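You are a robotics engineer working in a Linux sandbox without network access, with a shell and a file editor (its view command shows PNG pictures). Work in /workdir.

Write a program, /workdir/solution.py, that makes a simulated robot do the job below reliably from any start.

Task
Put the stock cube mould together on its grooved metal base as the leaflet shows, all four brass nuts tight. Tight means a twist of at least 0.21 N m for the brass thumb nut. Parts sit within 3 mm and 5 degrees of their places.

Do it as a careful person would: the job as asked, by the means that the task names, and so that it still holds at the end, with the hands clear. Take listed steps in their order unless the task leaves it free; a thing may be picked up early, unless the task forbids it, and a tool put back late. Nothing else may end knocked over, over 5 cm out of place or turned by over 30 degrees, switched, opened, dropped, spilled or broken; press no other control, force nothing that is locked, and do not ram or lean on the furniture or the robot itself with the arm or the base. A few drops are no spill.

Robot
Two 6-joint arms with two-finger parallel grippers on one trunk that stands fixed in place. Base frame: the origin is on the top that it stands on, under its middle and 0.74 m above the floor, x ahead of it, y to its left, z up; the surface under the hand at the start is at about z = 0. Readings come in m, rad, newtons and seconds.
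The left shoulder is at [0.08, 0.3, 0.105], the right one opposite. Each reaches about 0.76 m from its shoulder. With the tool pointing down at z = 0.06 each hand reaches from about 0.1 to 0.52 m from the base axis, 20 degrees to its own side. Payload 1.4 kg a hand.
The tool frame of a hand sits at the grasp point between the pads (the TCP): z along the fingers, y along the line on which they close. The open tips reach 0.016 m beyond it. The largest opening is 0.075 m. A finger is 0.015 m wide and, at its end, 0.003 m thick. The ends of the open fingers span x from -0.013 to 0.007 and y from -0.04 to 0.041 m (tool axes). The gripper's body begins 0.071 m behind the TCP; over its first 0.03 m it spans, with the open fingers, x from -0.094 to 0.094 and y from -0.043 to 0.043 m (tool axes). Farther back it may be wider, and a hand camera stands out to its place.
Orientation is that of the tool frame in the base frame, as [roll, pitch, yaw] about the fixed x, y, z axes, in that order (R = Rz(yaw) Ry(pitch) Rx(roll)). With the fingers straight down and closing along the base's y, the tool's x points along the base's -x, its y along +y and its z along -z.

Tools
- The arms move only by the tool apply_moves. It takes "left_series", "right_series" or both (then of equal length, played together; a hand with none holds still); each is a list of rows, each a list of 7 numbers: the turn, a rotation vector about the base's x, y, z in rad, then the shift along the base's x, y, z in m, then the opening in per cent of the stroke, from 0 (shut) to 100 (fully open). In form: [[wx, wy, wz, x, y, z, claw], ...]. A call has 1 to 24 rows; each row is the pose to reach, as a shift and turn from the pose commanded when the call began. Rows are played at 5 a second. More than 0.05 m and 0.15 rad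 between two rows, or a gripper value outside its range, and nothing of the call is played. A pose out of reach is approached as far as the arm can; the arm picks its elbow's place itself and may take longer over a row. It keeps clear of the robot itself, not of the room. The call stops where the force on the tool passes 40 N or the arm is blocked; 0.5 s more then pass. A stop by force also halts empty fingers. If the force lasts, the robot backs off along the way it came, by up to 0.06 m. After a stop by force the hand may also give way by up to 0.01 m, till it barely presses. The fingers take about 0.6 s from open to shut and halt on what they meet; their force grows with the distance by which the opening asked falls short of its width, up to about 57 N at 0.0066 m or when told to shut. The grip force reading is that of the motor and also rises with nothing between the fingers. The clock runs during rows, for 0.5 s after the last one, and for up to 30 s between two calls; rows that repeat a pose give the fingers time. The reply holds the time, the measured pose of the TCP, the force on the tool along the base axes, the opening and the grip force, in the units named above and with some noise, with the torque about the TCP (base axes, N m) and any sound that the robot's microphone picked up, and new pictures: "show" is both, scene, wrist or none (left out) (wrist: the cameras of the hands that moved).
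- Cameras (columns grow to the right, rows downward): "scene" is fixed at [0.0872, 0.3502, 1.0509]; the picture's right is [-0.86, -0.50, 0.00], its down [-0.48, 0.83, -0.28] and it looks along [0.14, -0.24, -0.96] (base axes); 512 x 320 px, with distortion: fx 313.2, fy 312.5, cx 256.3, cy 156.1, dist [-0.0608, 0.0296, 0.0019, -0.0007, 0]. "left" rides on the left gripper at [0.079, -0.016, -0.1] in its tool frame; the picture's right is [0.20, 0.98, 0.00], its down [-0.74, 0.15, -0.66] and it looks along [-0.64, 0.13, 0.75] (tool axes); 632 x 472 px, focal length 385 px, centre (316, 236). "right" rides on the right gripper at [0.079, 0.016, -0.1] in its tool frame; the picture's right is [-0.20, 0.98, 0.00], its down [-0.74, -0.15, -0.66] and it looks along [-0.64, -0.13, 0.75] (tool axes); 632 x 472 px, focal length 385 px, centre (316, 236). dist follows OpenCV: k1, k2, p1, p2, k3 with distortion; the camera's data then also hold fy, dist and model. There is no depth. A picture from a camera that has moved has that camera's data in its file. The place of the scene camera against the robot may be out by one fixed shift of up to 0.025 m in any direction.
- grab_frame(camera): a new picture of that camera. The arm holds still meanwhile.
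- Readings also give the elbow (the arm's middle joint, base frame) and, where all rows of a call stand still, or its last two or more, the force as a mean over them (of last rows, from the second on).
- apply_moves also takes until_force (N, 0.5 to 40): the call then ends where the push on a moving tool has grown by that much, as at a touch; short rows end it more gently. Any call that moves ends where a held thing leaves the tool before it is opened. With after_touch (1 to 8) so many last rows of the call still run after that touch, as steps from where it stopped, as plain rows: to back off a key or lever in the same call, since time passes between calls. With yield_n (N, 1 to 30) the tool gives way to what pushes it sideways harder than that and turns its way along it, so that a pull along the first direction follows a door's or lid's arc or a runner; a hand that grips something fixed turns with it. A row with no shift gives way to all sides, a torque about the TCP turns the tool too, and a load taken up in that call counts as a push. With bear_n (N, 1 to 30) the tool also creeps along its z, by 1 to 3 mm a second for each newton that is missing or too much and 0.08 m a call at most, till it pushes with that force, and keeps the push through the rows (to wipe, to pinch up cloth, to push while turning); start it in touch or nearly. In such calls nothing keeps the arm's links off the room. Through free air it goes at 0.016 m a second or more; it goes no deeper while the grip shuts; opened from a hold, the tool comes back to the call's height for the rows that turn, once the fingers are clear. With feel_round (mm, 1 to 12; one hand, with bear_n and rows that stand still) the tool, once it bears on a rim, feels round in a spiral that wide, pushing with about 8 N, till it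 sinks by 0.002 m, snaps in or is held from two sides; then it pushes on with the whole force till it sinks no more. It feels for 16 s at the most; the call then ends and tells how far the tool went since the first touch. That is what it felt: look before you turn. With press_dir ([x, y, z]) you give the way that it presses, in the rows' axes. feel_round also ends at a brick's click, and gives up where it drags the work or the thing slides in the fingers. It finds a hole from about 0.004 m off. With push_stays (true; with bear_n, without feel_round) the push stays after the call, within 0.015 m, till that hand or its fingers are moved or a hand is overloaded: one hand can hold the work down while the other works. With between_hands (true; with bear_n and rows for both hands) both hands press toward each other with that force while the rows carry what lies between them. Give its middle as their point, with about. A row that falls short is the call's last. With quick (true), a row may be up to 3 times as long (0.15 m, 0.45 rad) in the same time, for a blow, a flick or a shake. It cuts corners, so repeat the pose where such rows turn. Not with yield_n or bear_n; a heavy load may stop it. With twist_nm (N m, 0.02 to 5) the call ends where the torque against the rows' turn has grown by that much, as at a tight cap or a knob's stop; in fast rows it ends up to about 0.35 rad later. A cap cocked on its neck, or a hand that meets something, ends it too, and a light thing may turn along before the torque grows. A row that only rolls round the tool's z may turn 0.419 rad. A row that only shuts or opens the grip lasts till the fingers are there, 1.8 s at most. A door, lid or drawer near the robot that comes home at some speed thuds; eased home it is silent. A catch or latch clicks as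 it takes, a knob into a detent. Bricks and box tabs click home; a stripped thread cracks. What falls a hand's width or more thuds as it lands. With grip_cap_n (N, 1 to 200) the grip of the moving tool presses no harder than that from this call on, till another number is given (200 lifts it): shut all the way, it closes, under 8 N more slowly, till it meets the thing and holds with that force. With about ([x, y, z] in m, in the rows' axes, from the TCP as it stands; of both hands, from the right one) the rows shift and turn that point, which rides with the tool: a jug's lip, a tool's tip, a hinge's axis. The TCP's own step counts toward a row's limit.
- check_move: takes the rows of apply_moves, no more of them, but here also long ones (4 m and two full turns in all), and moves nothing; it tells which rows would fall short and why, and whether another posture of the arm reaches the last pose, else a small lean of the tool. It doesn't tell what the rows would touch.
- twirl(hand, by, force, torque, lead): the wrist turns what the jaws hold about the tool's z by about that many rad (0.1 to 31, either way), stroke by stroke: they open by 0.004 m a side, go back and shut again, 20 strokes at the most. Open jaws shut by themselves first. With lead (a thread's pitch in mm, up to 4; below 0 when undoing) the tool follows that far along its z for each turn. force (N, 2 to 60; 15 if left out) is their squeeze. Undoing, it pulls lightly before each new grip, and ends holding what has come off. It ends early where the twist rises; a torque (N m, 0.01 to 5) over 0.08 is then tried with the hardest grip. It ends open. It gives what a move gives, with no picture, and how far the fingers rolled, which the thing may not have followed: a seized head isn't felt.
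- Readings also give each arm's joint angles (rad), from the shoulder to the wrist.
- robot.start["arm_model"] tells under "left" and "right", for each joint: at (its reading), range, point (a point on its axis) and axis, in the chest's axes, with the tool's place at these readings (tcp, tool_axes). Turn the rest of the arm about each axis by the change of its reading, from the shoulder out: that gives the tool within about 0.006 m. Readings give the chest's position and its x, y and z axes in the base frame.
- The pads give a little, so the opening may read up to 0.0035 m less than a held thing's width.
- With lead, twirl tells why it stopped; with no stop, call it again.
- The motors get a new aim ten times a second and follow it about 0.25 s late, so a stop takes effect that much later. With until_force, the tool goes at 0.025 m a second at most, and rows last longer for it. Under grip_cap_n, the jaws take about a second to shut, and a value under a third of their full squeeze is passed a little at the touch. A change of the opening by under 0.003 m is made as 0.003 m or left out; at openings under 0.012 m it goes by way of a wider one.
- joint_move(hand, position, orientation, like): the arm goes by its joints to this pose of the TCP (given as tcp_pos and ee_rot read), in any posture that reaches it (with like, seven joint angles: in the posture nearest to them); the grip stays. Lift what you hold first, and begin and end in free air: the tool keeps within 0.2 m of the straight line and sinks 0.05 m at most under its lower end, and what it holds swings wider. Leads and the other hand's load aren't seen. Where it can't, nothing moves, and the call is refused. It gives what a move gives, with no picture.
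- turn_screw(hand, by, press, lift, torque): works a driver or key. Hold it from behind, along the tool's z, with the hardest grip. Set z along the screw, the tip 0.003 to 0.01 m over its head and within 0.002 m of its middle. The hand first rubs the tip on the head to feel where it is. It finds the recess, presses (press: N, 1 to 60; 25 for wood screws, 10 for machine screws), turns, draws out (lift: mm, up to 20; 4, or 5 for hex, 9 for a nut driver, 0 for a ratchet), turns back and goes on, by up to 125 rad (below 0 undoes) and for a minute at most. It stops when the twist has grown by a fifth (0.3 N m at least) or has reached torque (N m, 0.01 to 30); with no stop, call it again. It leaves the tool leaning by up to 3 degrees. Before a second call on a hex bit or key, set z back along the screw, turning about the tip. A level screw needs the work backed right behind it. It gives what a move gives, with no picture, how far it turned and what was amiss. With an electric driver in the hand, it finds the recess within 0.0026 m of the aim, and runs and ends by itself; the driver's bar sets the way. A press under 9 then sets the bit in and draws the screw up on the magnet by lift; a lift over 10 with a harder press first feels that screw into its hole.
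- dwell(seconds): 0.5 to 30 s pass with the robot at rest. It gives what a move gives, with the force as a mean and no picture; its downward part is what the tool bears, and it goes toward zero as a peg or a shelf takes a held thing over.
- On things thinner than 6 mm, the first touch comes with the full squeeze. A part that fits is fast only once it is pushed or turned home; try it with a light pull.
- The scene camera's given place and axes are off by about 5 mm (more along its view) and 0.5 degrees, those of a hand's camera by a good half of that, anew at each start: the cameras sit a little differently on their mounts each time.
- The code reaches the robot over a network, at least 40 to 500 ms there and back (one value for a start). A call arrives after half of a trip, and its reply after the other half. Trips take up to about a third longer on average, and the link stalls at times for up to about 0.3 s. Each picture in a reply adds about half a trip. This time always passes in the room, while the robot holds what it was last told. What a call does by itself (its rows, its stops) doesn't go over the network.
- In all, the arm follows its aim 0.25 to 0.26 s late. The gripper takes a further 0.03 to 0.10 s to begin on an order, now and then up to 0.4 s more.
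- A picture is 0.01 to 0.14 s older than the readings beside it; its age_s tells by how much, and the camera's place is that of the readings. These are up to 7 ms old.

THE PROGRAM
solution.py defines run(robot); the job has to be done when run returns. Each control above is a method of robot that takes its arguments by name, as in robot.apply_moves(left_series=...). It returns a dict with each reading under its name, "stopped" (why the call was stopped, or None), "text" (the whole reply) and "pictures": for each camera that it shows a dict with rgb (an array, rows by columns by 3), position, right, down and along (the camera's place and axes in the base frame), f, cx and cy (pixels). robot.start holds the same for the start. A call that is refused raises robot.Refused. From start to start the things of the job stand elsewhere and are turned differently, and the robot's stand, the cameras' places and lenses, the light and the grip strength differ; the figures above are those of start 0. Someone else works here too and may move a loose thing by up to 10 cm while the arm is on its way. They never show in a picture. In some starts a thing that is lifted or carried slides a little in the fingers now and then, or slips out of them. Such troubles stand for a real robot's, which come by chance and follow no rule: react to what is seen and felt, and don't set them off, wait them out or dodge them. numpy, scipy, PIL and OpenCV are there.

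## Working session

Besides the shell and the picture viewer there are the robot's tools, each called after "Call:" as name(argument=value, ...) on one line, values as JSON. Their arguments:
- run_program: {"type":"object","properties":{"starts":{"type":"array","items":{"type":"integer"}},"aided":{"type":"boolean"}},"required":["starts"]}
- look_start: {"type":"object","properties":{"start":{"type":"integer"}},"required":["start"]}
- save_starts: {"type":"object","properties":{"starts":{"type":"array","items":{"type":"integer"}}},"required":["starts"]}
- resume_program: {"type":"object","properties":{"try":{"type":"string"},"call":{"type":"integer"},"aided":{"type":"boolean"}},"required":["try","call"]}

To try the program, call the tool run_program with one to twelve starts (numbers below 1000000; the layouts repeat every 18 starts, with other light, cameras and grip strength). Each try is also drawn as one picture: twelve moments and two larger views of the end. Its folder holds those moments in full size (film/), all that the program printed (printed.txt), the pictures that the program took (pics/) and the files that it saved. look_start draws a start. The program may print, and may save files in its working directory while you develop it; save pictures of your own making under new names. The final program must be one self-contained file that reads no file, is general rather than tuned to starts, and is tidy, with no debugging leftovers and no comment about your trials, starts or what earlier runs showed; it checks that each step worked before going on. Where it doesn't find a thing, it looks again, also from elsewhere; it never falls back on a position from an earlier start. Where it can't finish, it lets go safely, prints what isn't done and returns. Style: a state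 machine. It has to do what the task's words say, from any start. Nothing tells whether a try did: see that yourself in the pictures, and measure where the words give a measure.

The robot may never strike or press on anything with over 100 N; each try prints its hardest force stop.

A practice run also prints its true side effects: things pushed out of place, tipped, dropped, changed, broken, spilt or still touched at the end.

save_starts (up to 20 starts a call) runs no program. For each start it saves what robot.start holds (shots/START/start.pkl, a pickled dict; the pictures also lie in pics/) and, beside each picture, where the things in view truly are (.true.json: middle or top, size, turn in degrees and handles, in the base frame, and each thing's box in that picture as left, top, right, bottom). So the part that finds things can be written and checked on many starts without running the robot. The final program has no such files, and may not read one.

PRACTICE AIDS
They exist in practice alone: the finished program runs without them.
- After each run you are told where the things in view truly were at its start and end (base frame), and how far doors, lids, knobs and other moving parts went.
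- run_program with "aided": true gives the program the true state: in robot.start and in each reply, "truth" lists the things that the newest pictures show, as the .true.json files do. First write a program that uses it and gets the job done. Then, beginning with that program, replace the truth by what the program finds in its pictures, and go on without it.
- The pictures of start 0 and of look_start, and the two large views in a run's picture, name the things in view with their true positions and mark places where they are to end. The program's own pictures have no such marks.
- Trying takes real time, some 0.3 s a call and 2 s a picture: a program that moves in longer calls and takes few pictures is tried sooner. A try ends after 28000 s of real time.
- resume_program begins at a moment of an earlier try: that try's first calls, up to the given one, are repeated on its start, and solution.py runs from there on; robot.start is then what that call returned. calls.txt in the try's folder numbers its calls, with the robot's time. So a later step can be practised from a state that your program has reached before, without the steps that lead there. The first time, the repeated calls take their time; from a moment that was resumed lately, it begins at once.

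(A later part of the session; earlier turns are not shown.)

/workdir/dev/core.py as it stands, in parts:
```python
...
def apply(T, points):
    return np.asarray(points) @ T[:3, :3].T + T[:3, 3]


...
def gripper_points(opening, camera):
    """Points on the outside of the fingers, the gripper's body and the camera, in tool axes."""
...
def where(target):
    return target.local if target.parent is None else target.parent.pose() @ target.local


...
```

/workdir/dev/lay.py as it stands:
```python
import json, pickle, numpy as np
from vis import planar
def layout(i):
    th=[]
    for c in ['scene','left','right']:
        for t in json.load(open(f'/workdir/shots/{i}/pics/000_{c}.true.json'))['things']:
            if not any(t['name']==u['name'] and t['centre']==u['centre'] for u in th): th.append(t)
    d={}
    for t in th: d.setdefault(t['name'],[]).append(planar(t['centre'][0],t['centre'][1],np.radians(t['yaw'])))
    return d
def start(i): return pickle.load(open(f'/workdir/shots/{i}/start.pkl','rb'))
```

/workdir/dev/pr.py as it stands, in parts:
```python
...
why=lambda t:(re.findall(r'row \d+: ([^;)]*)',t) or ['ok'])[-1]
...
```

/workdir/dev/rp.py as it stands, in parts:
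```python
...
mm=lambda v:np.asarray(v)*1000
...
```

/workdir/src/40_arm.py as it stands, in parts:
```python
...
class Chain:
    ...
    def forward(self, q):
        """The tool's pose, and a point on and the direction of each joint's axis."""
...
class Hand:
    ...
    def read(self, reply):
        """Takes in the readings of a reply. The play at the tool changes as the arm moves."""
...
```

```bash
cd /workdir/dev && python3 - <<'E'
exec(open('pr.py').read().split("rows=[]")[0].replace('print(','(lambda *a:0)('))
Ts=[];ok=[]
for side,q,qo,t in P:
    T,pts,_=C[side].forward(q); w=why(t)
    g=apply(T,gripper_points(0.045,(0.079,-0.016 if side=='left' else 0.016,-0.1)))
    if 'joint' in w or np.linalg.norm(g[:,:2],axis=1).min()<0.07 or T[0,3]<0.03: continue
    Ts.append(T); ok.append(w=='ok')
Ts=np.array(Ts); ok=np.array(ok); res=[]
for cx in (-0.02,0,0.02):
  for cz in (-0.07,-0.085,-0.1,-0.12):
    c=Ts[:,:3,:3]@np.array([cx,0,cz])+Ts[:,:3,3]
    for H in (0.08,0.1,0.12,0.14,0.16):
      for fx in (0.05,0.06,0.07):
        d=np.sqrt((c[:,0]-fx)**2+(np.abs(c[:,1])-0.3)**2+np.maximum(c[:,2]-H,0)**2)
        th=np.sort(d[~ok])[-2]; res.append((int((d[ok]<th).sum()),cx,cz,H,fx,mm(np.sort(d[~ok])[-4:]).round(),mm(np.sort(d[ok])[:3]).round()))
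for r in sorted(res,key=lambda r:r[0])[:8]: print(r)
print(len(ok),(~ok).sum(),C['left'].foot*1000)
E
```

```text
(31, 0, -0.1, 0.08, 0.05, array([169., 170., 172., 180.]), array([124., 130., 137.]))
(32, -0.02, -0.1, 0.08, 0.05, array([178., 179., 181., 199.]), array([140., 144., 152.]))
(32, 0, -0.085, 0.08, 0.05, array([162., 164., 167., 178.]), array([120., 125., 129.]))
(32, 0, -0.12, 0.08, 0.05, array([181., 182., 184., 184.]), array([133., 138., 149.]))
(33, -0.02, -0.12, 0.08, 0.05, array([190., 190., 191., 203.]), array([147., 151., 160.]))
(33, 0, -0.12, 0.1, 0.05, array([170., 170., 172., 176.]), array([124., 127., 136.]))
(34, -0.02, -0.12, 0.1, 0.05, array([178., 179., 181., 195.]), array([140., 141., 149.]))
(36, -0.02, -0.085, 0.08, 0.05, array([171., 172., 176., 198.]), array([136., 140., 143.]))
446 79 [ 60.  300.1   0. ]
```

```bash
cd /workdir/dev && python3 - <<'E'
exec(open('pr.py').read().split("rows=[]")[0].replace('print(','(lambda *a:0)('))
from scipy.optimize import differential_evolution
Ts=[];ok=[];G=[]
for side,q,qo,t in P:
    T,pts,_=C[side].forward(q); w=why(t)
    g=apply(T,gripper_points(0.045,(0.079,-0.016 if side=='left' else 0.016,-0.1)))
    if 'joint' in w or np.linalg.norm(g[:,:2],axis=1).min()<0.07 or T[0,3]<0.03: continue
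    Ts.append(T); ok.append(w=='ok'); G.append(g)
Ts=np.array(Ts); ok=np.array(ok); G=np.array(G)
def gaps(x):
    cx,cy,cz,fx,H,r,r2=x
    def d(c): return np.sqrt((c[...,0]-fx)**2+(np.abs(c[...,1])-0.3)**2+np.maximum(c[...,2]-H,0)**2)
    c=np.stack([Ts[:,:3,:3]@np.array([cx,s*cy,cz])+Ts[:,:3,3] for s in (-1,0,1)],1)
    return np.minimum(d(c).min(1)-r,d(G).min(1)-r2)
def cost(x): g=gaps(x); return np.logaddexp(0,np.where(ok,-g,g)/0.003).sum()
r=differential_evolution(cost,[(-.09,.05),(0,.12),(-.16,-.05),(.03,.08),(0,.2),(0.03,.2),(0,.12)],seed=0,maxiter=60,popsize=12)
g=gaps(r.x); print(mm(r.x),r.fun,mm(np.sort(g[~ok])[-8:]),mm(np.sort(g[ok])[:8]))
E
```

```text
[-37.   21.  -82.4  40.7   9.1 178.4 119.8] 60.1288358630013 [ 1.1  1.5  3.   5.2  9.1  9.3 11.3 14.5] [-20.3 -16.9 -13.4 -11.1  -8.7  -6.5  -4.4  -2.9]
```

```bash
cd /workdir && wc -l src/*.py && cat src/00_head.py src/10_shapes.py
```

```text
  110 src/00_head.py
  239 src/10_shapes.py
  117 src/20_picture.py
  340 src/30_belief.py
  329 src/40_arm.py
  115 src/50_table.py
  126 src/60_plan.py
  408 src/70_bench.py
  148 src/80_job.py
 1932 total
"""Puts the stock cube mould together: long slats, cross slats, lid, clamp bars, thumb nuts.

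The arms are soft and their readings are off, so every part is steered by the hand cameras. Edge
models of the parts are fitted to the pictures, and one Kalman filter keeps the poses of all parts
together with the errors of the arms and the cameras. The job itself is the state machine in Job.
"""
import collections
import itertools

import cv2
import numpy as np
from scipy.spatial.transform import Rotation

SIDES = ("left", "right")
EX, EY, EZ = np.eye(3)


class Setback(Exception):
    """A step did not work out."""


# ----------------------------------------------------------------------------------------------
# Poses (4 x 4 matrices) and twists (shift first, then turn)
# ----------------------------------------------------------------------------------------------

def skew(v):
    return np.array([[0, -v[2], v[1]], [v[2], 0, -v[0]], [-v[1], v[0], 0]])


def turn(w):
    angle = np.sqrt(w[0] ** 2 + w[1] ** 2 + w[2] ** 2)
    if angle < 1e-12:
        return np.eye(3)
    k = skew(w) / angle
    return np.eye(3) + np.sin(angle) * k + (1 - np.cos(angle)) * k @ k


def turn_of(R):
    v = 0.5 * np.array([R[2, 1] - R[1, 2], R[0, 2] - R[2, 0], R[1, 0] - R[0, 1]])
    sine, cosine = np.linalg.norm(v), (np.trace(R) - 1) / 2
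    if cosine < -0.9:
        return Rotation.from_matrix(R).as_rotvec()
    return v if sine < 1e-9 else v * np.arctan2(sine, cosine) / sine


def pose(R, p):
    T = np.eye(4)
    T[:3, :3], T[:3, 3] = R, p
    return T


def inverse(T):
    return pose(T[:3, :3].T, -T[:3, :3].T @ T[:3, 3])


def flat(x=0.0, y=0.0, z=0.0, yaw=0.0):
    return pose(turn(EZ * yaw), (x, y, z))


def step(twist):
    return pose(turn(twist[3:]), twist[:3])


def twist_of(T):
    return np.r_[T[:3, 3], turn_of(T[:3, :3])]


def adjoint(T):
    A = np.zeros((6, 6))
    A[:3, :3] = A[3:, 3:] = T[:3, :3]
    A[:3, 3:] = skew(T[:3, 3]) @ T[:3, :3]
    return A


def apply(T, points):
    return np.asarray(points) @ T[:3, :3].T + T[:3, 3]


def shifted(T, shift):
    return pose(T[:3, :3], T[:3, 3] + shift)


def raised(T, height):
    return shifted(T, EZ * height)


def yaw_of(T):
    return np.arctan2(-T[0, 1], T[1, 1])


def wrap(angle, period=2 * np.pi):
    return (angle + period / 2) % period - period / 2


def tool_down(point, yaw=0.0, tilt=0.0):
    """Fingers down with the camera looking along yaw; tilt leans the wrist back toward the camera."""
    return pose(turn(EZ * yaw) @ turn(-EY * tilt) @ np.diag([-1.0, 1.0, -1.0]), point)


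def tilt_of(T):
    return np.arccos(np.clip(T[2, 2], -1, 1))


def apart(A, B):
    return np.linalg.norm(A[:2, 3] - B[:2, 3])


def orthonormal(R):
    u, _, vt = np.linalg.svd(R)
    return u @ vt


# ----------------------------------------------------------------------------------------------
# Models of the parts: x along the part, z up, origin in the middle of the underside
# ----------------------------------------------------------------------------------------------

TABLE, GREY, GREEN, WOOD, ORANGE, BRASS, DARK = range(7)
PITCH = 0.030
SLAT = 0.0025
BASE_TOP = 0.020
GROOVE_FLOOR = 0.012
GRID_TOP = 0.048
LID_SKIRT, LID_TOP = 0.007, 0.013
BAR_FLOOR = GRID_TOP - LID_SKIRT + LID_TOP
BAR_TOP = BAR_FLOOR + 0.012
STUD_X, STUD_Y, STUD_TOP = 0.060, 0.080, 0.078
RACK_FLOOR, RACK_TOP = 0.007, 0.0155
NUT_RADIUS, NUT_COLLAR, NUT_HEIGHT = 0.0134, 0.006, 0.016
FINGER_TIP = 0.016


class Shape:
    """Points on a part's edges and the boxes that fill it.

    A row of edges holds the point, the edge's direction, the normals of the two faces that meet
    there and a weight. Posts are upright cylinders, whose outline depends on the eye.
    """

    def __init__(self, size=None, colour=GREY, spacing=0.004):
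        self.size, self.colour, self.spacing = size, colour, spacing
        self.edges = np.zeros((0, 13))
        self.solids = np.zeros((0, 2, 3))
        self.posts = []

    def edge(self, a, b, face, other=None, weight=1.0):
        a, b = np.array(a, float), np.array(b, float)
        length = np.linalg.norm(b - a)
        count = max(1, round(length / self.spacing))
        along = (np.arange(count)[:, None] + 0.5) / count
        rest = np.r_[(b - a) / length, face, face if other is None else other, weight]
        self.edges = np.vstack([self.edges, np.hstack([a + along * (b - a), np.tile(rest, (count, 1))])])

    def solid(self, low, high):
        self.solids = np.concatenate([self.solids, [[low, high]]])

    def box(self, low, high, foot=0.3, weight=1.0):
        self.solid(low, high)
        ends, axes = np.array([low, high], float), np.eye(3)
        for k, u, v in itertools.product(range(3), (0, 1), (0, 1)):
            i, j = (k + 1) % 3, (k + 2) % 3
            a = ends[0].copy()
            a[i], a[j] = ends[u, i], ends[v, j]
            b = a.copy()
            b[k] = ends[1, k]
            share = foot if k != 2 and a[2] == ends[0, 2] else 1.0
            if share:
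                self.edge(a, b, axes[i] * (2 * u - 1), axes[j] * (2 * v - 1), weight * share)

    def slot(self, half_length, y, half_width, z, weight=1.0):
        for sign in (-1, 1):
            side = y + sign * half_width
            self.edge((-half_length, side, z), (half_length, side, z), EZ, weight=weight)
            end = sign * half_length
            self.edge((end, y - half_width, z), (end, y + half_width, z), EZ, weight=2 * weight)

    def ring(self, x, y, z, radius, count, rim=True, face=EZ, weight=1.0):
        angle = np.arange(count) * 2 * np.pi / count
        out = np.c_[np.cos(angle), np.sin(angle), 0 * angle]
        faces = np.tile(face, (count, 1))
        rows = np.c_[(x, y, z) + radius * out, np.cross(EZ, out), faces, out if rim else faces, np.full(count, weight)]
        self.edges = np.vstack([self.edges, rows])

    def post(self, x, y, radius, low, high):
        self.posts.append((x, y, radius, low, high))
        for a, b in ((0.92, 0.38), (0.7, 0.7), (0.38, 0.92))[(0 if radius > 0.01 else 1):(3 if radius > 0.01 else 2)]:
            self.solid((x - a * radius, y - b * radius, low), (x + a * radius, y + b * radius, high))

    def facing(self, eye):
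        """The edge rows that are turned toward an eye (given in the part's frame)."""
        sight = eye - self.edges[:, :3]
        sight /= np.linalg.norm(sight, axis=1)[:, None]
        cosine = np.maximum((sight * self.edges[:, 6:9]).sum(1), (sight * self.edges[:, 9:12]).sum(1))
        rows = [self.edges[cosine > 0.03]]
        for x, y, radius, low, high in self.posts:
            dx, dy = eye[0] - x, eye[1] - y
            if np.hypot(dx, dy) > 1.2 * radius:
                z = np.arange(low + 0.002, high - 0.001, self.spacing)
                for sign in (-1, 1):
                    angle = np.arctan2(dy, dx) + sign * np.arccos(radius / np.hypot(dx, dy))
                    row = np.tile(np.r_[x + radius * np.cos(angle), y + radius * np.sin(angle), 0, EZ, EZ, EZ, 1], (len(z), 1))
                    row[:, 2] = z
                    rows.append(row)
        return np.vstack(rows)

    def hides(self, points, eye):
        """Which points (in the part's frame) it hides from the eye."""
        if not len(self.solids) or not len(points):
            return np.zeros(len(points), bool)
        ray = eye - points
        ray = np.where(np.abs(ray) < 1e-9, 1e-9, ray)[:, None]
        one = (self.solids[None, :, 0] + 0.0003 - points[:, None]) / ray
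        two = (self.solids[None, :, 1] - 0.0003 - points[:, None]) / ray
        enter, leave = np.minimum(one, two).max(2), np.maximum(one, two).min(2)
        return ((leave > np.maximum(enter, 0.004)) & (enter < 1)).any(1)

    def outline(self):
        """Points on the edges of the box round the part."""
        length, width, height = self.size
        return np.array([(x, y, z) for x in np.linspace(-length / 2, length / 2, int(length / 0.025) + 2)
                         for y in np.linspace(-width / 2, width / 2, int(width / 0.025) + 2) for z in (0, height)])

    def gap(self, points):
        """How far points (in the part's frame) are from its boxes."""
        out = np.maximum(self.solids[None, :, 0] - points[:, None], points[:, None] - self.solids[None, :, 1])
        return (np.linalg.norm(np.maximum(out, 0), axis=2) + np.minimum(out.max(2), 0)).min(1)


def base_shape():
    shape = Shape((0.22, 0.19, BASE_TOP))
    shape.box((-0.11, -0.095, 0), (0.11, 0.095, BASE_TOP), foot=0.15)
    for k in range(4):
        shape.slot(0.0905, (k - 1.5) * PITCH, 0.003, BASE_TOP, 0.7)
    for x, y in itertools.product((-STUD_X, STUD_X), (-STUD_Y, STUD_Y)):
        shape.post(x, y, 0.004, BASE_TOP + 0.006, STUD_TOP)
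        shape.ring(x, y, STUD_TOP, 0.004, 10)
    return shape


def slat_shape(half_length, height, notches, upward, colour):
    """A slat with notches that open upward or downward."""
    shape = Shape((2 * half_length, 2 * SLAT, height), colour, 0.003)
    mouth, back = (height, 0.0) if upward else (0.0, height)
    out = EZ if upward else -EZ
    root, chamfer = mouth - 0.0145 * out[2], 0.0013
    centres = (np.arange(notches) - (notches - 1) / 2) * PITCH
    marks = np.r_[-half_length, np.c_[centres - 0.003, centres + 0.003].ravel(), half_length]
    shape.solid((-half_length, -SLAT, min(root, back)), (half_length, SLAT, max(root, back)))
    for a, b in zip(marks[::2], marks[1::2]):
        inner = root - 0.001 * out[2]
        shape.solid((a, -SLAT, min(inner, mouth)), (b, SLAT, max(inner, mouth)))
        cut = [chamfer * (abs(x) < half_length) for x in (a, b)]
        for side in (-1, 1):
            shape.edge((a + cut[0], side * SLAT, mouth), (b - cut[1], side * SLAT, mouth), out, side * EY)
        for x, sign, c in ((a, -1, cut[0]), (b, 1, cut[1])):
            shape.edge((x - sign * c, -SLAT, mouth), (x - sign * c, SLAT, mouth), out, out if c else sign * EX)
            for side in (-1, 1):
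                y = side * SLAT
                shape.edge((x, y, root if c else back), (x, y, mouth - c * out[2]), sign * EX, side * EY)
    for side in (-1, 1):
        y = side * SLAT
        shape.edge((-half_length, y, back), (half_length, y, back), -out, side * EY)
        shape.edge((side * half_length, -SLAT, back), (side * half_length, SLAT, back), -out, side * EX, 2.0)
        for x in centres:
            shape.edge((x - 0.003, y, root), (x + 0.003, y, root), out, side * EY)
    return shape


def rack_shape(half_length, half_width, slots, pitch, slot_length):
    shape = Shape((2 * half_length, 2 * half_width, RACK_TOP), WOOD)
    shape.box((-half_length, -half_width, 0), (half_length, half_width, RACK_TOP), foot=0.15)
    shape.slots = (np.arange(slots) - (slots - 1) / 2) * pitch
    for y in shape.slots:
        shape.slot(slot_length / 2 + 0.001, y, 0.0033, RACK_TOP, 0.3)
    return shape


def lid_shape():
    shape = Shape((0.191, 0.131, LID_TOP), GREEN)
    shape.box((-0.0955, -0.0655, 0), (0.0955, 0.0655, LID_TOP - 0.0005))
    shape.box((-0.0228, -0.0067, LID_TOP), (0.0228, 0.0067, 0.0345), weight=0.7)
    return shape


def bar_shape():
    shape = Shape((0.19, 0.024, 0.012), WOOD, 0.003)
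    shape.box((-0.095, -0.012, 0), (0.095, 0.012, 0.0118))
    for x in (-STUD_Y, STUD_Y):
        shape.ring(x, 0, 0.012, 0.0055, 14, rim=False, weight=0.7)
    return shape


def nut_shape():
    shape = Shape((2 * NUT_RADIUS, 2 * NUT_RADIUS, NUT_HEIGHT), BRASS, 0.002)
    shape.post(0, 0, NUT_RADIUS, NUT_COLLAR, NUT_HEIGHT)
    shape.solid((-0.007, -0.007, 0), (0.007, 0.007, NUT_COLLAR + 0.001))
    shape.ring(0, 0, NUT_HEIGHT, NUT_RADIUS, 48)
    shape.ring(0, 0, NUT_COLLAR, NUT_RADIUS, 48, face=-EZ, weight=0.5)
    shape.ring(0, 0, NUT_HEIGHT, 0.0043, 18, rim=False)
    return shape


# A finger's corners in tool axes, with y counted outward from its pad.
FINGER = dict(tip=(0.0056, 0.0001, 0.016), tip_out=(0.0059, 0.0027, 0.0159), knee=(0.0059, 0.0077, -0.0113),
              root_out=(0.0062, 0.0216, -0.045), root=(0.0057, 0.0026, -0.045), heel=(-0.0074, -0.0001, 0.0145),
              back=(-0.0459, 0.0019, -0.03))


def finger_point(corner, side, opening):
    return np.array([corner[0], side * (opening / 2 + corner[1]), corner[2]])


def fingers_shape(opening):
    shape = Shape(colour=DARK, spacing=0.002)
    for side in (-1, 1):
        at = {name: finger_point(corner, side, opening) for name, corner in FINGER.items()}
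        for a, b, face, weight in (("tip", "tip_out", EX, 3), ("tip_out", "knee", EX, 1), ("knee", "root_out", EX, 0.3),
                                   ("tip", "root", side * EY, 0.5), ("tip", "heel", -side * EY, 1),
                                   ("heel", "back", -side * EY, 0.5)):
            shape.edge(at[a], at[b], face, weight=weight)
    return shape


def finger_hulls(opening):
    """Convex pieces that cover both fingers as the hand's camera sees them."""
    point = [FINGER[name] for name in ("tip", "tip_out", "heel", "knee")]
    knee = [FINGER["knee"], (0.006, 0.001, -0.0113), (-0.031, 0.001, -0.0113), (-0.031, 0.0077, -0.0113)]
    root = [(0.007, 0.002, -0.062), (0.007, 0.03, -0.058), (-0.075, 0.002, -0.062), (-0.075, 0.03, -0.062)]
    return [np.array([finger_point(corner, side, opening) for corner in piece])
            for side in (-1, 1) for piece in (point + knee, knee + root)]


def gripper_points(opening, camera):
    """Points on the outside of the fingers, the gripper's body and the camera, in tool axes."""
    points = []
    for z in np.r_[0.016:-0.02:-0.006, -0.03:-0.072:-0.01]:
        back = np.interp(-z, (-0.0145, 0.03, 0.071), (-0.0074, -0.046, -0.09))
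        thick = np.interp(-z, (-0.016, 0.0113, 0.045), (0.003, 0.0077, 0.0216))
        for x in np.linspace(back, 0.006, int((0.006 - back) / 0.012) + 2):
            points += [(x, side * min(opening / 2 + y, 0.046), z) for side in (-1, 1) for y in (0, thick)]
    points += itertools.product(np.linspace(-0.094, 0.04, 8), np.linspace(-0.043, 0.043, 5), (-0.071,))
    points += itertools.product((-0.094, 0.04), (-0.043, 0, 0.043), (-0.1, -0.16))
    points += itertools.product((0.055, 0.08, 0.105), camera[1] + np.array([-0.023, 0, 0.023]), (-0.083, -0.13))
    return np.array(points)


SHAPES = {"base": base_shape(), "long rack": rack_shape(0.1003, 0.0602, 4, 0.030, 0.18),
          "cross rack": rack_shape(0.0705, 0.096, 6, 0.032, 0.12), "long slat": slat_shape(0.09, 0.036, 6, True, GREY),
          "cross slat": slat_shape(0.06, 0.028, 4, False, ORANGE), "lid": lid_shape(), "bar": bar_shape(),
          "nut": nut_shape()}
```

```bash
cd /workdir && cat src/20_picture.py
```

```text
# ----------------------------------------------------------------------------------------------
# Pictures: projection, edges and colours
# ----------------------------------------------------------------------------------------------

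# Colours as log(red / green) and log(blue / green), with their spread.
COLOURS = {TABLE: (-0.18, 0.19, 0.07), GREY: (0.0, 0.0, 0.06), GREEN: (-0.50, -0.35, 0.16), WOOD: (0.26, -0.36, 0.13),
           ORANGE: (0.52, -0.92, 0.20), BRASS: (0.20, -0.78, 0.17)}


class Picture:
    def __init__(self, data):
        self.rgb = np.ascontiguousarray(data["rgb"])
        self.height, self.width = self.rgb.shape[:2]
        self.focal = np.array([data["f"], data.get("fy", data["f"])], float)
        self.centre = np.array([data["cx"], data["cy"]], float) - 0.5
        self.dist = None if data.get("dist") is None else np.array(data["dist"], float)
        self.place = pose(orthonormal(np.array([data["right"], data["down"], data["along"]], float).T), data["position"])
        self.log = np.log(cv2.GaussianBlur(self.rgb.astype(np.float32), (0, 0), 0.7) + 12)
        self.free = np.ones((self.height, self.width), np.uint8)
        self._colours = self._edge_maps = None

    def pixels(self, points):
        xy = points[..., :2] / np.maximum(points[..., 2:], 1e-3)
        if self.dist is not None:
            k1, k2, p1, p2, k3 = self.dist[:5]
            x, y = xy[..., 0], xy[..., 1]
            r = np.minimum(x * x + y * y, 2.0)
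            scale = 1 + r * (k1 + r * (k2 + r * k3))
            xy = np.stack([x * scale + 2 * p1 * x * y + p2 * (r + 2 * x * x),
                           y * scale + p1 * (r + 2 * y * y) + 2 * p2 * x * y], -1)
        return xy * self.focal + self.centre

    def lookup(self, image, pixels, outside=0):
        """Values of an image at these pixels."""
        u, v = np.clip(pixels[..., 0], -9, 9999).round().astype(int), np.clip(pixels[..., 1], -9, 9999).round().astype(int)
        inside = (u >= 2) & (v >= 2) & (u < self.width - 2) & (v < self.height - 2)
        values = image[v * inside, u * inside]
        return np.where(inside.reshape(inside.shape + (1,) * (image.ndim - 2)), values, outside)

    def block(self, points, margin):
        """Takes the outline of these points (camera axes) out of the picture."""
        hull = cv2.convexHull(np.clip(self.pixels(points), -3000, 3000).astype(np.int32))
        cv2.fillConvexPoly(self.free, hull, 0)
        cv2.polylines(self.free, [hull], True, 0, 2 * margin)

    def project(self, points, directions):
        """Pixels of edge points (camera axes), the edges' normals there, and how little they are foreshortened."""
        pixels = self.pixels(points)
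        along = self.pixels(points + 1e-4 * directions) - pixels
        length = np.linalg.norm(along, axis=1) + 1e-12
        return pixels, np.c_[-along[:, 1], along[:, 0]] / length[:, None], length * points[:, 2] / self.focal[0] / 1e-4

    def contrast(self, pixels, normals, reach):
        """How fast the picture changes across each model edge, at offsets half a pixel apart."""
        across = np.arange(-reach - 1, reach + 1.01, 0.5)
        line = (pixels[:, None] + across[None, :, None] * normals[:, None]).astype(np.float32)
        along = np.c_[normals[:, 1], -normals[:, 0]].astype(np.float32)[:, None]
        profile = sum(cv2.remap(self.log, line + shift * along, None, cv2.INTER_LINEAR, borderMode=cv2.BORDER_REPLICATE)
                      for shift in (-2, -1, 0, 1, 2)) / 5
        return np.sqrt(((profile[:, 2:] - profile[:, :-2]) ** 2).mean(2))

    def nearest(self, pixels, normals, reach):
        """For each model edge and each half pixel across it, the offset of the nearest picture edge and how clear it is."""
        slope = self.contrast(pixels, normals, reach)
        middle, index = slope[:, 1:-1], np.arange(4 * reach + 1)
        peaks = (middle >= slope[:, :-2]) & (middle > slope[:, 2:]) & (middle > 0.016)
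        before = np.maximum.accumulate(np.where(peaks, index, -999), 1)
        after = np.minimum.accumulate(np.where(peaks, index, 999)[:, ::-1], 1)[:, ::-1]
        best = np.where(index - before < after - index, before, after)
        return best / 2 - reach, np.clip((np.take_along_axis(middle, np.clip(best, 0, index[-1]), 1) - 0.006) / 0.022, 0, 1)

    def snap(self, pixels, normals, reach):
        """Looks across each model edge for a picture edge; gives its offset and how clear it is (0 to 1)."""
        slope = self.contrast(pixels, normals, reach)
        middle, offsets = slope[:, 1:-1], np.arange(-reach, reach + 0.01, 0.5)
        merit = np.minimum(middle, 0.05) ** 0.5 * middle ** 0.15 * np.exp(-0.5 * (offsets / (0.6 * reach)) ** 2)
        merit *= (middle >= slope[:, :-2]) & (middle > slope[:, 2:])
        row, best = np.arange(len(merit)), merit.argmax(1)
        before, peak, after = slope[row, best], slope[row, best + 1], slope[row, best + 2]
        offset = offsets[best] + 0.25 * np.clip((before - after) / np.minimum(before - 2 * peak + after, -1e-9), -1, 1)
        return offset, np.where(merit[row, best] > 0, np.clip((peak - 0.006) / 0.022, 0, 1), 0)

    def edge_maps(self):
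        """For 12 directions of the normal, the distance from each pixel to the nearest such edge."""
        if self._edge_maps is None:
            smooth = cv2.GaussianBlur(self.log, (0, 0), 1.0)
            gx, gy = cv2.Sobel(smooth, cv2.CV_32F, 1, 0) / 8, cv2.Sobel(smooth, cv2.CV_32F, 0, 1) / 8
            channel = (gx * gx + gy * gy).argmax(2)[..., None]
            gx, gy = (np.take_along_axis(g, channel, 2)[..., 0] for g in (gx, gy))
            edges = cv2.Canny((gx * 1e4).astype(np.int16), (gy * 1e4).astype(np.int16), 110, 190, L2gradient=True) > 0
            angle = np.arctan2(gy, gx)
            self._edge_maps = np.stack([
                cv2.distanceTransform((~(edges & (np.abs(wrap(angle - k * np.pi / 12, np.pi)) < 0.26))).astype(np.uint8),
                                      cv2.DIST_L2, 3) for k in range(12)], -1)
        return self._edge_maps

    def colours(self):
        """For each pixel, the shares of the colour classes; all zero where it can't be told."""
        if self._colours is None:
            log = np.log(cv2.GaussianBlur(self.rgb.astype(np.float32), (0, 0), 0.6) + 6)
            chroma = np.stack([log[..., 0] - log[..., 1], log[..., 2] - log[..., 1]], -1)
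            light = log.mean(2)
            table = np.array(COLOURS[TABLE][:2])
            cast, level = table, np.median(light)
            blue = (np.linalg.norm(chroma - table, axis=2) < 0.15) & (self.free > 0)
            if blue.mean() > 0.04:
                cast, level = np.median(chroma[blue], 0), np.median(light[blue])
            chroma -= np.clip(0.7 * (cast - table), -0.06, 0.06).astype(np.float32)
            cost = np.stack([np.linalg.norm(chroma - np.float32(c[:2]), axis=2) / c[2] for c in COLOURS.values()], -1)
            share = 1 / (1 + cost ** 2) ** 3
            share /= share.sum(2, keepdims=True)
            dark = np.clip((level - 0.25 - light) / 0.25, 0, 1) * (share[..., GREY] + 0.5 * share[..., TABLE])
            share = np.concatenate([share * (1 - dark[..., None]), dark[..., None]], 2)
            self._colours = (share * self.free[..., None]).astype(np.float32)
        return self._colours
```

```bash
cd /workdir && cat src/30_belief.py
```

```text
# ----------------------------------------------------------------------------------------------
# What the robot believes: a tree of frames whose errors share one Kalman filter
# ----------------------------------------------------------------------------------------------

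STATES = 256


def spread(shift, angle):
    """Standard deviations of a pose, from those of its shifts (m) and turns (rad)."""
    return np.r_[np.broadcast_to(shift, 3), np.broadcast_to(angle, 3)]


def lying(shift, yaw):
    return spread((shift, shift, 0.0001), (0.0005, 0.0005, yaw))


class Frame:
    """A camera or a part, placed relative to its parent (None is the base frame)."""

    def __init__(self, belief, kind=None):
        self.belief, self.kind, self.shape = belief, kind, SHAPES.get(kind)
        self.states = belief.enrol(self, 6)
        self.parent, self.local, self.seat = None, None, None

    def put(self, parent, local, deviation):
        self.parent, self.local = parent, local
        self.belief.reset(self.states, deviation)

    def loosen(self, deviation):
        self.belief.covariance[self.states, self.states] += np.diag(deviation ** 2)

    def nudge(self, change):
        if self.local is not None:
            self.local = self.local @ step(change)

    def save(self):
        return self.local

    def restore(self, local):
        self.local = local

    def pose(self):
        return self.local if self.parent is None else self.parent.pose() @ self.local

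    def sensitivity(self):
        """The twist (base frame) that each of the filter's states gives this frame."""
        twists = np.zeros((6, STATES)) if self.parent is None else self.parent.sensitivity()
        twists[:, self.states] = adjoint(self.pose())
        return twists

    def root(self):
        """The rack or base that a part is in, or else the part itself."""
        return self.parent if isinstance(self.parent, Frame) else self


class Match:
    """How well a part's model agreed with a picture."""

    def __init__(self, points=0.0, edges=0.0):
        self.points, self.edges = points, edges

    @staticmethod
    def of(matches):
        points = sum(match.points for match in matches)
        return Match(points, sum(match.points * match.edges for match in matches) / max(points, 1e-6))

    def share(self):
        return self.edges * self.points / (self.points + 8)

    def good(self, share=0.5, points=12):
        return self.points >= points and self.edges >= share


class Belief:
    def __init__(self):
        self.covariance = np.zeros((STATES, STATES))
        self.members, self.used = [], 0
        self.parts = []
        self.random = np.random.default_rng(0)

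    def enrol(self, member, count):
        self.used += count
        states = slice(self.used - count, self.used)
        self.members.append((member, states))
        return states

    def part(self, kind):
        self.parts.append(Frame(self, kind))
        return self.parts[-1]

    def known(self, *kinds):
        return [part for part in self.parts if part.root().local is not None and (not kinds or part.kind in kinds)]

    def family(self, part):
        return [other for other in self.parts if other.root() is part.root()]

    def reset(self, states, deviation):
        self.covariance[states, :] = self.covariance[:, states] = 0
        self.covariance[states, states] = np.diag(np.asarray(deviation) ** 2)

    def nudge(self, change):
        for member, states in self.members:
            member.nudge(change[states])

    def doubt(self, frame, other):
        """Standard deviations of a frame's pose (in its own axes) as seen from another frame."""
        twists = adjoint(inverse(frame.pose())) @ (frame.sensitivity() - other.sensitivity())
        return np.sqrt(np.maximum(np.diag(twists @ self.covariance @ twists.T), 0))

    def unhidden(self, points, eye):
        """Which points (base frame) no known part hides from the eye."""
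        clear = np.ones(len(points), bool)
        for part in self.known():
            into = inverse(part.pose())
            local, origin = apply(into, points), apply(into, eye)
            ray = local - origin
            low, high = part.shape.solids[:, 0].min(0), part.shape.solids[:, 1].max(0)
            with np.errstate(divide="ignore", invalid="ignore"):
                one, two = (low - origin) / ray, (high - origin) / ray
            enter = np.minimum(one, two).max(1)
            near = np.flatnonzero(clear & (np.maximum(one, two).min(1) > enter) & (enter < 1))
            clear[near] = ~part.shape.hides(local[near], origin)
        return clear

    def save(self):
        return [member.save() for member, _ in self.members], self.covariance.copy()

    def restore(self, saved):
        for (member, _), mean in zip(self.members, saved[0]):
            member.restore(mean)
        self.covariance = saved[1].copy()

    def learn(self, picture, camera, parts):
        """Fits the parts to a picture and updates the filter; gives their matches."""
        fit = Fit(self, picture, camera, parts, np.zeros(STATES))
        guess = fit.search() if fit.reach > 3 else fit.best_of([fit.origin, *fit.swarm(fit.origin)])
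        change = fit.gain @ guess
        self.nudge(change)
        fit = Fit(self, picture, camera, parts, -change)
        guess, information, matches = fit.refine(fit.origin, (3, 2, 2, 2))
        self.nudge(fit.gain @ guess - change)
        self.covariance -= fit.gain @ (np.eye(len(guess)) - np.linalg.inv(information)) @ fit.gain.T
        self.covariance = (self.covariance + self.covariance.T) / 2
        return dict(zip(parts, matches))

    def observe(self, picture, camera, parts, need, doubts=()):
        """Learns from a picture if each group of parts in need agrees with it; gives their matches, or None.

        While they agree poorly, each of the doubts (frames with added deviations) is tried in turn.
        """
        before, best = self.save(), None
        for count, doubt in enumerate(({}, *doubts)):
            self.restore(before)
            for frame, deviation in doubt.items():
                frame.loosen(deviation)
            matches = self.learn(picture, camera, parts)
            groups = [Match.of([matches[part] for part in group]) for group in need]
            merit = np.mean([match.share() for match in [Match.of(matches.values()), *groups]])
            if best is None or merit > best[0] + 0.025:
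                best = merit, groups, self.save()
            if all(match.good(0.68 if count else 0.8, 0) or match.points < 8 for match in best[1]):
                break
        agreed = all(match.good() for match in best[1])
        self.restore(best[2] if agreed else before)
        return best[1] if agreed else None


class Fit:
    """The fit of some parts to one picture.

    Its unknowns are a vector with a standard normal prior, which basis turns into a twist of each
    part relative to the camera, and gain into a change of the filter's states.
    """

    def __init__(self, belief, picture, camera, parts, mean):
        self.belief, self.picture, self.parts = belief, picture, parts
        self.eye = camera.pose()
        own = camera.sensitivity()
        self.world = [part.pose() for part in parts]
        self.seen = [inverse(self.eye) @ T for T in self.world]
        twists = np.vstack([adjoint(inverse(T)) @ (part.sensitivity() - own) for T, part in zip(self.world, parts)])
        values, vectors = np.linalg.eigh(twists @ belief.covariance @ twists.T)
        values, vectors = np.sqrt(values[values > 1e-11]), vectors[:, values > 1e-11]
        self.basis = (vectors * values).reshape(len(parts), 6, -1)
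        self.gain = belief.covariance @ twists.T @ (vectors / values)
        self.offset = (twists @ mean).reshape(-1, 6)
        self.origin = -(vectors / values).T @ self.offset.ravel()
        rows = [part.shape.facing(inverse(M)[:3, 3]) for part, M in zip(parts, self.seen)]
        self.owner = np.concatenate([np.full(len(r), k) for k, r in enumerate(rows)])
        self.rows = np.vstack(rows)
        points, directions = self.placed(np.array(self.world))
        clear = belief.unhidden(points, self.eye[:3, 3])
        points, directions = self.placed(np.array(self.seen))
        pixels, self.normals, length = picture.project(points, directions)
        size = np.array([picture.width, picture.height])
        keep = clear & (points[:, 2] > 0.03) & (length > 0.15) & (np.abs(pixels - size / 2) < size / 2 + 60).all(1)
        self.rows, self.owner, self.normals = self.rows[keep], self.owner[keep], self.normals[keep]
        self.reach, self.stride = 0.0, 1 + len(self.rows) // 350
        if keep.any():
            slopes = self.slopes(np.array(self.seen), points[keep], self.normals, slice(None))
            self.reach = np.percentile(np.linalg.norm(slopes, axis=1), 80)

    def poses(self, guess):
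        return np.array([M @ step(twist) for M, twist in zip(self.seen, self.offset + self.basis @ guess)])

    def placed(self, poses, some=slice(None)):
        T, rows = poses[self.owner[some]], self.rows[some]
        return (np.einsum("nij,nj->ni", T[:, :3, :3], rows[:, :3]) + T[:, :3, 3],
                np.einsum("nij,nj->ni", T[:, :3, :3], rows[:, 3:6]))

    def slopes(self, poses, points, normals, some):
        """How far each unknown moves each edge point across its edge, in pixels."""
        pull = np.c_[normals, -(normals * points[:, :2]).sum(1) / points[:, 2]] * self.picture.focal[0] / points[:, 2:]
        pull = np.einsum("nij,ni->nj", poses[self.owner[some], :3, :3], pull)
        twist = np.c_[pull, np.cross(self.rows[some, :3], pull)]
        return np.einsum("ni,nij->nj", twist, self.basis[self.owner[some]])

    def refine(self, guess, reaches, stride=1):
        """Pulls the model onto the nearest edges; gives the unknowns, their information and the matches."""
        information, matches = np.eye(len(guess)), [Match() for _ in self.parts]
        for reach in reaches:
            poses = self.poses(guess)
            some = np.arange(0, len(self.rows), stride)
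            points, directions = self.placed(poses, some)
            pixels, normals, _ = self.picture.project(points, directions)
            free = self.picture.lookup(self.picture.free, pixels) > 0
            if free.sum() < 6:
                break
            some, points, pixels, normals = some[free], points[free], pixels[free], normals[free]
            offset, clarity = self.picture.snap(pixels, normals, reach)
            slopes = self.slopes(poses, points, normals, some)
            weight = self.rows[some, 12] * clarity ** 2 / (1 + (offset / (0.35 * reach + 0.2)) ** 2) ** 2
            count = np.bincount(self.owner[some], self.rows[some, 12], len(self.parts))
            # The errors along one part's edges go together, so many points count for little more than some.
            weight *= stride / (1.0 + 0.5 * reach) ** 2 / (1 + stride * count[self.owner[some]] / 150)
            information = np.eye(len(guess)) + slopes.T @ (slopes * weight[:, None])
            guess = guess + np.linalg.solve(information, slopes.T @ (weight * offset) - guess)
            hits = np.bincount(self.owner[some], self.rows[some, 12] * clarity * np.exp(-0.5 * offset ** 2), len(self.parts))
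            matches = [Match(stride * n, h / max(n, 1e-6)) for n, h in zip(count, hits)]
        return guess, information, matches

    def swarm(self, centre, count=250):
        """Lets many guesses round one slide onto edges at once, in a linear model; gives the best different ends."""
        poses, some = self.poses(centre), np.arange(0, len(self.rows), self.stride)
        points, directions = self.placed(poses, some)
        pixels, normals, _ = self.picture.project(points, directions)
        free = self.picture.lookup(self.picture.free, pixels) > 0
        if free.sum() < 6:
            return []
        some, reach = some[free], int(np.clip(3.5 * self.reach, 8, 40))
        offsets, clarities = self.picture.nearest(pixels[free], normals[free], reach)
        slopes = self.slopes(poses, points[free], normals[free], some)
        axes = np.linalg.svd(slopes, full_matrices=False)[2][:14]
        slopes, middle, size = slopes @ axes.T, axes @ centre, len(axes)
        products = (slopes[:, :, None] * slopes[:, None]).reshape(len(some), -1)
        scatter = self.belief.random.uniform(0.05, 0.6, (count, 1)) * reach / max(self.reach, 2.5)
        moves = scatter * self.belief.random.normal(size=(count, size))
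        for width in np.geomspace(reach / 2.5, 1.5, 10):
            shifts = moves @ slopes.T
            at = np.arange(len(some)), np.clip(2 * (shifts + reach) + 0.5, 0, 4 * reach).astype(int)
            gaps, clarity = offsets[at] - shifts, clarities[at] * self.rows[some, 12]
            weight = clarity / (1 + (gaps / width) ** 2) ** 2 / width ** 2
            moves += np.linalg.solve(np.eye(size) + (weight @ products).reshape(-1, size, size),
                                     ((weight * gaps) @ slopes - middle - moves)[..., None])[..., 0]
        merit = (clarity * np.exp(-0.4 * gaps ** 2)).sum(1) / self.rows[some, 12].sum() - 0.001 * ((middle + moves) ** 2).sum(1)
        ends = []
        while len(ends) < 3 and merit.max() > 0:
            ends.append(centre + moves[merit.argmax()] @ axes)
            merit[np.abs(shifts - shifts[merit.argmax()]).mean(1) < 0.7] = 0
        return ends

    def best_of(self, starts):
        """Refines each start; gives the end that lies best on the picture's edges."""
        ends = []
        for start in starts:
            guess, _, matches = self.refine(start, (5, 3, 2, 2), self.stride)
            ends.append((Match.of(matches).share() - 0.002 * guess @ guess, guess))
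        return max(ends, key=lambda end: end[0])[1]

    def spots(self):
        """Points on and round the parts that lie on the table, with the colours they should show."""
        owners, points, colours = [], [], []
        for k, part in enumerate(self.parts):
            if part.parent is None and part.shape.size:
                length, width, height = part.shape.size
                angle = np.arange(24) * np.pi / 12
                ring = np.c_[np.cos(angle), np.sin(angle)]
                if part.kind != "nut":
                    ring /= np.abs(ring).max(1, keepdims=True)
                half = np.array([length, width]) / 2
                spots = np.r_[np.c_[ring * (half - min(0.005, width / 3)), np.full(24, height)], np.c_[ring * (half + 0.008), np.zeros(24)]]
                clear = self.belief.unhidden(apply(self.world[k], spots), self.eye[:3, 3])
                owners += [k] * clear.sum()
                points += list(spots[clear])
                colours += list(np.repeat([part.shape.colour, TABLE], 24)[clear])
        return np.array(owners, int), np.reshape(points, (-1, 3)), np.array(colours, int)

    def pixels_of(self, guesses, owners, points):
        """The pixels of some points of the parts, for each of many guesses."""
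        pixels = np.zeros((len(guesses), len(points), 2))
        for k in np.unique(owners):
            twists = self.offset[k] + guesses @ self.basis[k].T
            moved = points[owners == k] @ Rotation.from_rotvec(twists[:, 3:]).as_matrix().transpose(0, 2, 1) + twists[:, None, :3]
            pixels[:, owners == k] = self.picture.pixels(apply(self.seen[k], moved))
        return pixels

    def search(self):
        """Tries many guesses from the prior, then refines the most promising ones."""
        picture, random = self.picture, self.belief.random
        count = np.bincount(self.owner)[self.owner]
        chance = self.rows[:, 12] / np.sqrt(count)
        some = random.choice(len(self.rows), min(200, len(self.rows)), False, chance / chance.sum())
        sector = np.round(np.arctan2(self.normals[some, 1], self.normals[some, 0]) * 12 / np.pi).astype(int) % 12
        spots = self.spots()

        def colour_merit(guesses):
            if not len(spots[0]):
                return np.zeros(len(guesses))
            shares = picture.lookup(picture.colours(), self.pixels_of(guesses, *spots[:2]))
            right = np.take_along_axis(shares, spots[2][None, :, None], 2)[..., 0]
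            return right.sum(1) / (shares.sum((1, 2)) + 3)

        def merit(guesses, width):
            pixels = self.pixels_of(guesses, self.owner[some], self.rows[some, :3])
            free = picture.lookup(picture.free, pixels)
            u = np.clip(pixels[..., 0], 0, picture.width - 1).round().astype(int)
            v = np.clip(pixels[..., 1], 0, picture.height - 1).round().astype(int)
            hits = np.exp(-picture.edge_maps()[v, u, sector] / width) * free
            return hits.sum(1) / (free.sum(1) + 12) + 0.6 * colour_merit(guesses) - 0.002 * (guesses ** 2).sum(1)

        guesses = random.normal(size=(800, len(self.origin))) * random.uniform(0.2, 1.5, (800, 1))
        for width, scatter in ((max(4.0, self.reach / 3), 0.35), (max(3.0, self.reach / 6), 0.15)):
            best = guesses[np.argsort(-merit(guesses, width))[:30]]
            guesses = np.r_[best, np.repeat(best, 16, 0) + random.normal(size=(480, len(self.origin))) * scatter]
        starts = np.r_[guesses[np.argsort(-merit(guesses, 3.0))[[0, 1, 3, 8, 20, 50]]], [self.origin]]
        ends = np.array([self.refine(guess, (10, 7, 5, 3, 3), self.stride)[0] for guess in starts])
        ends = ends[np.argsort(-merit(ends, 1.5))]
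        return self.best_of([*ends[:2], *self.swarm(ends[0])])
```

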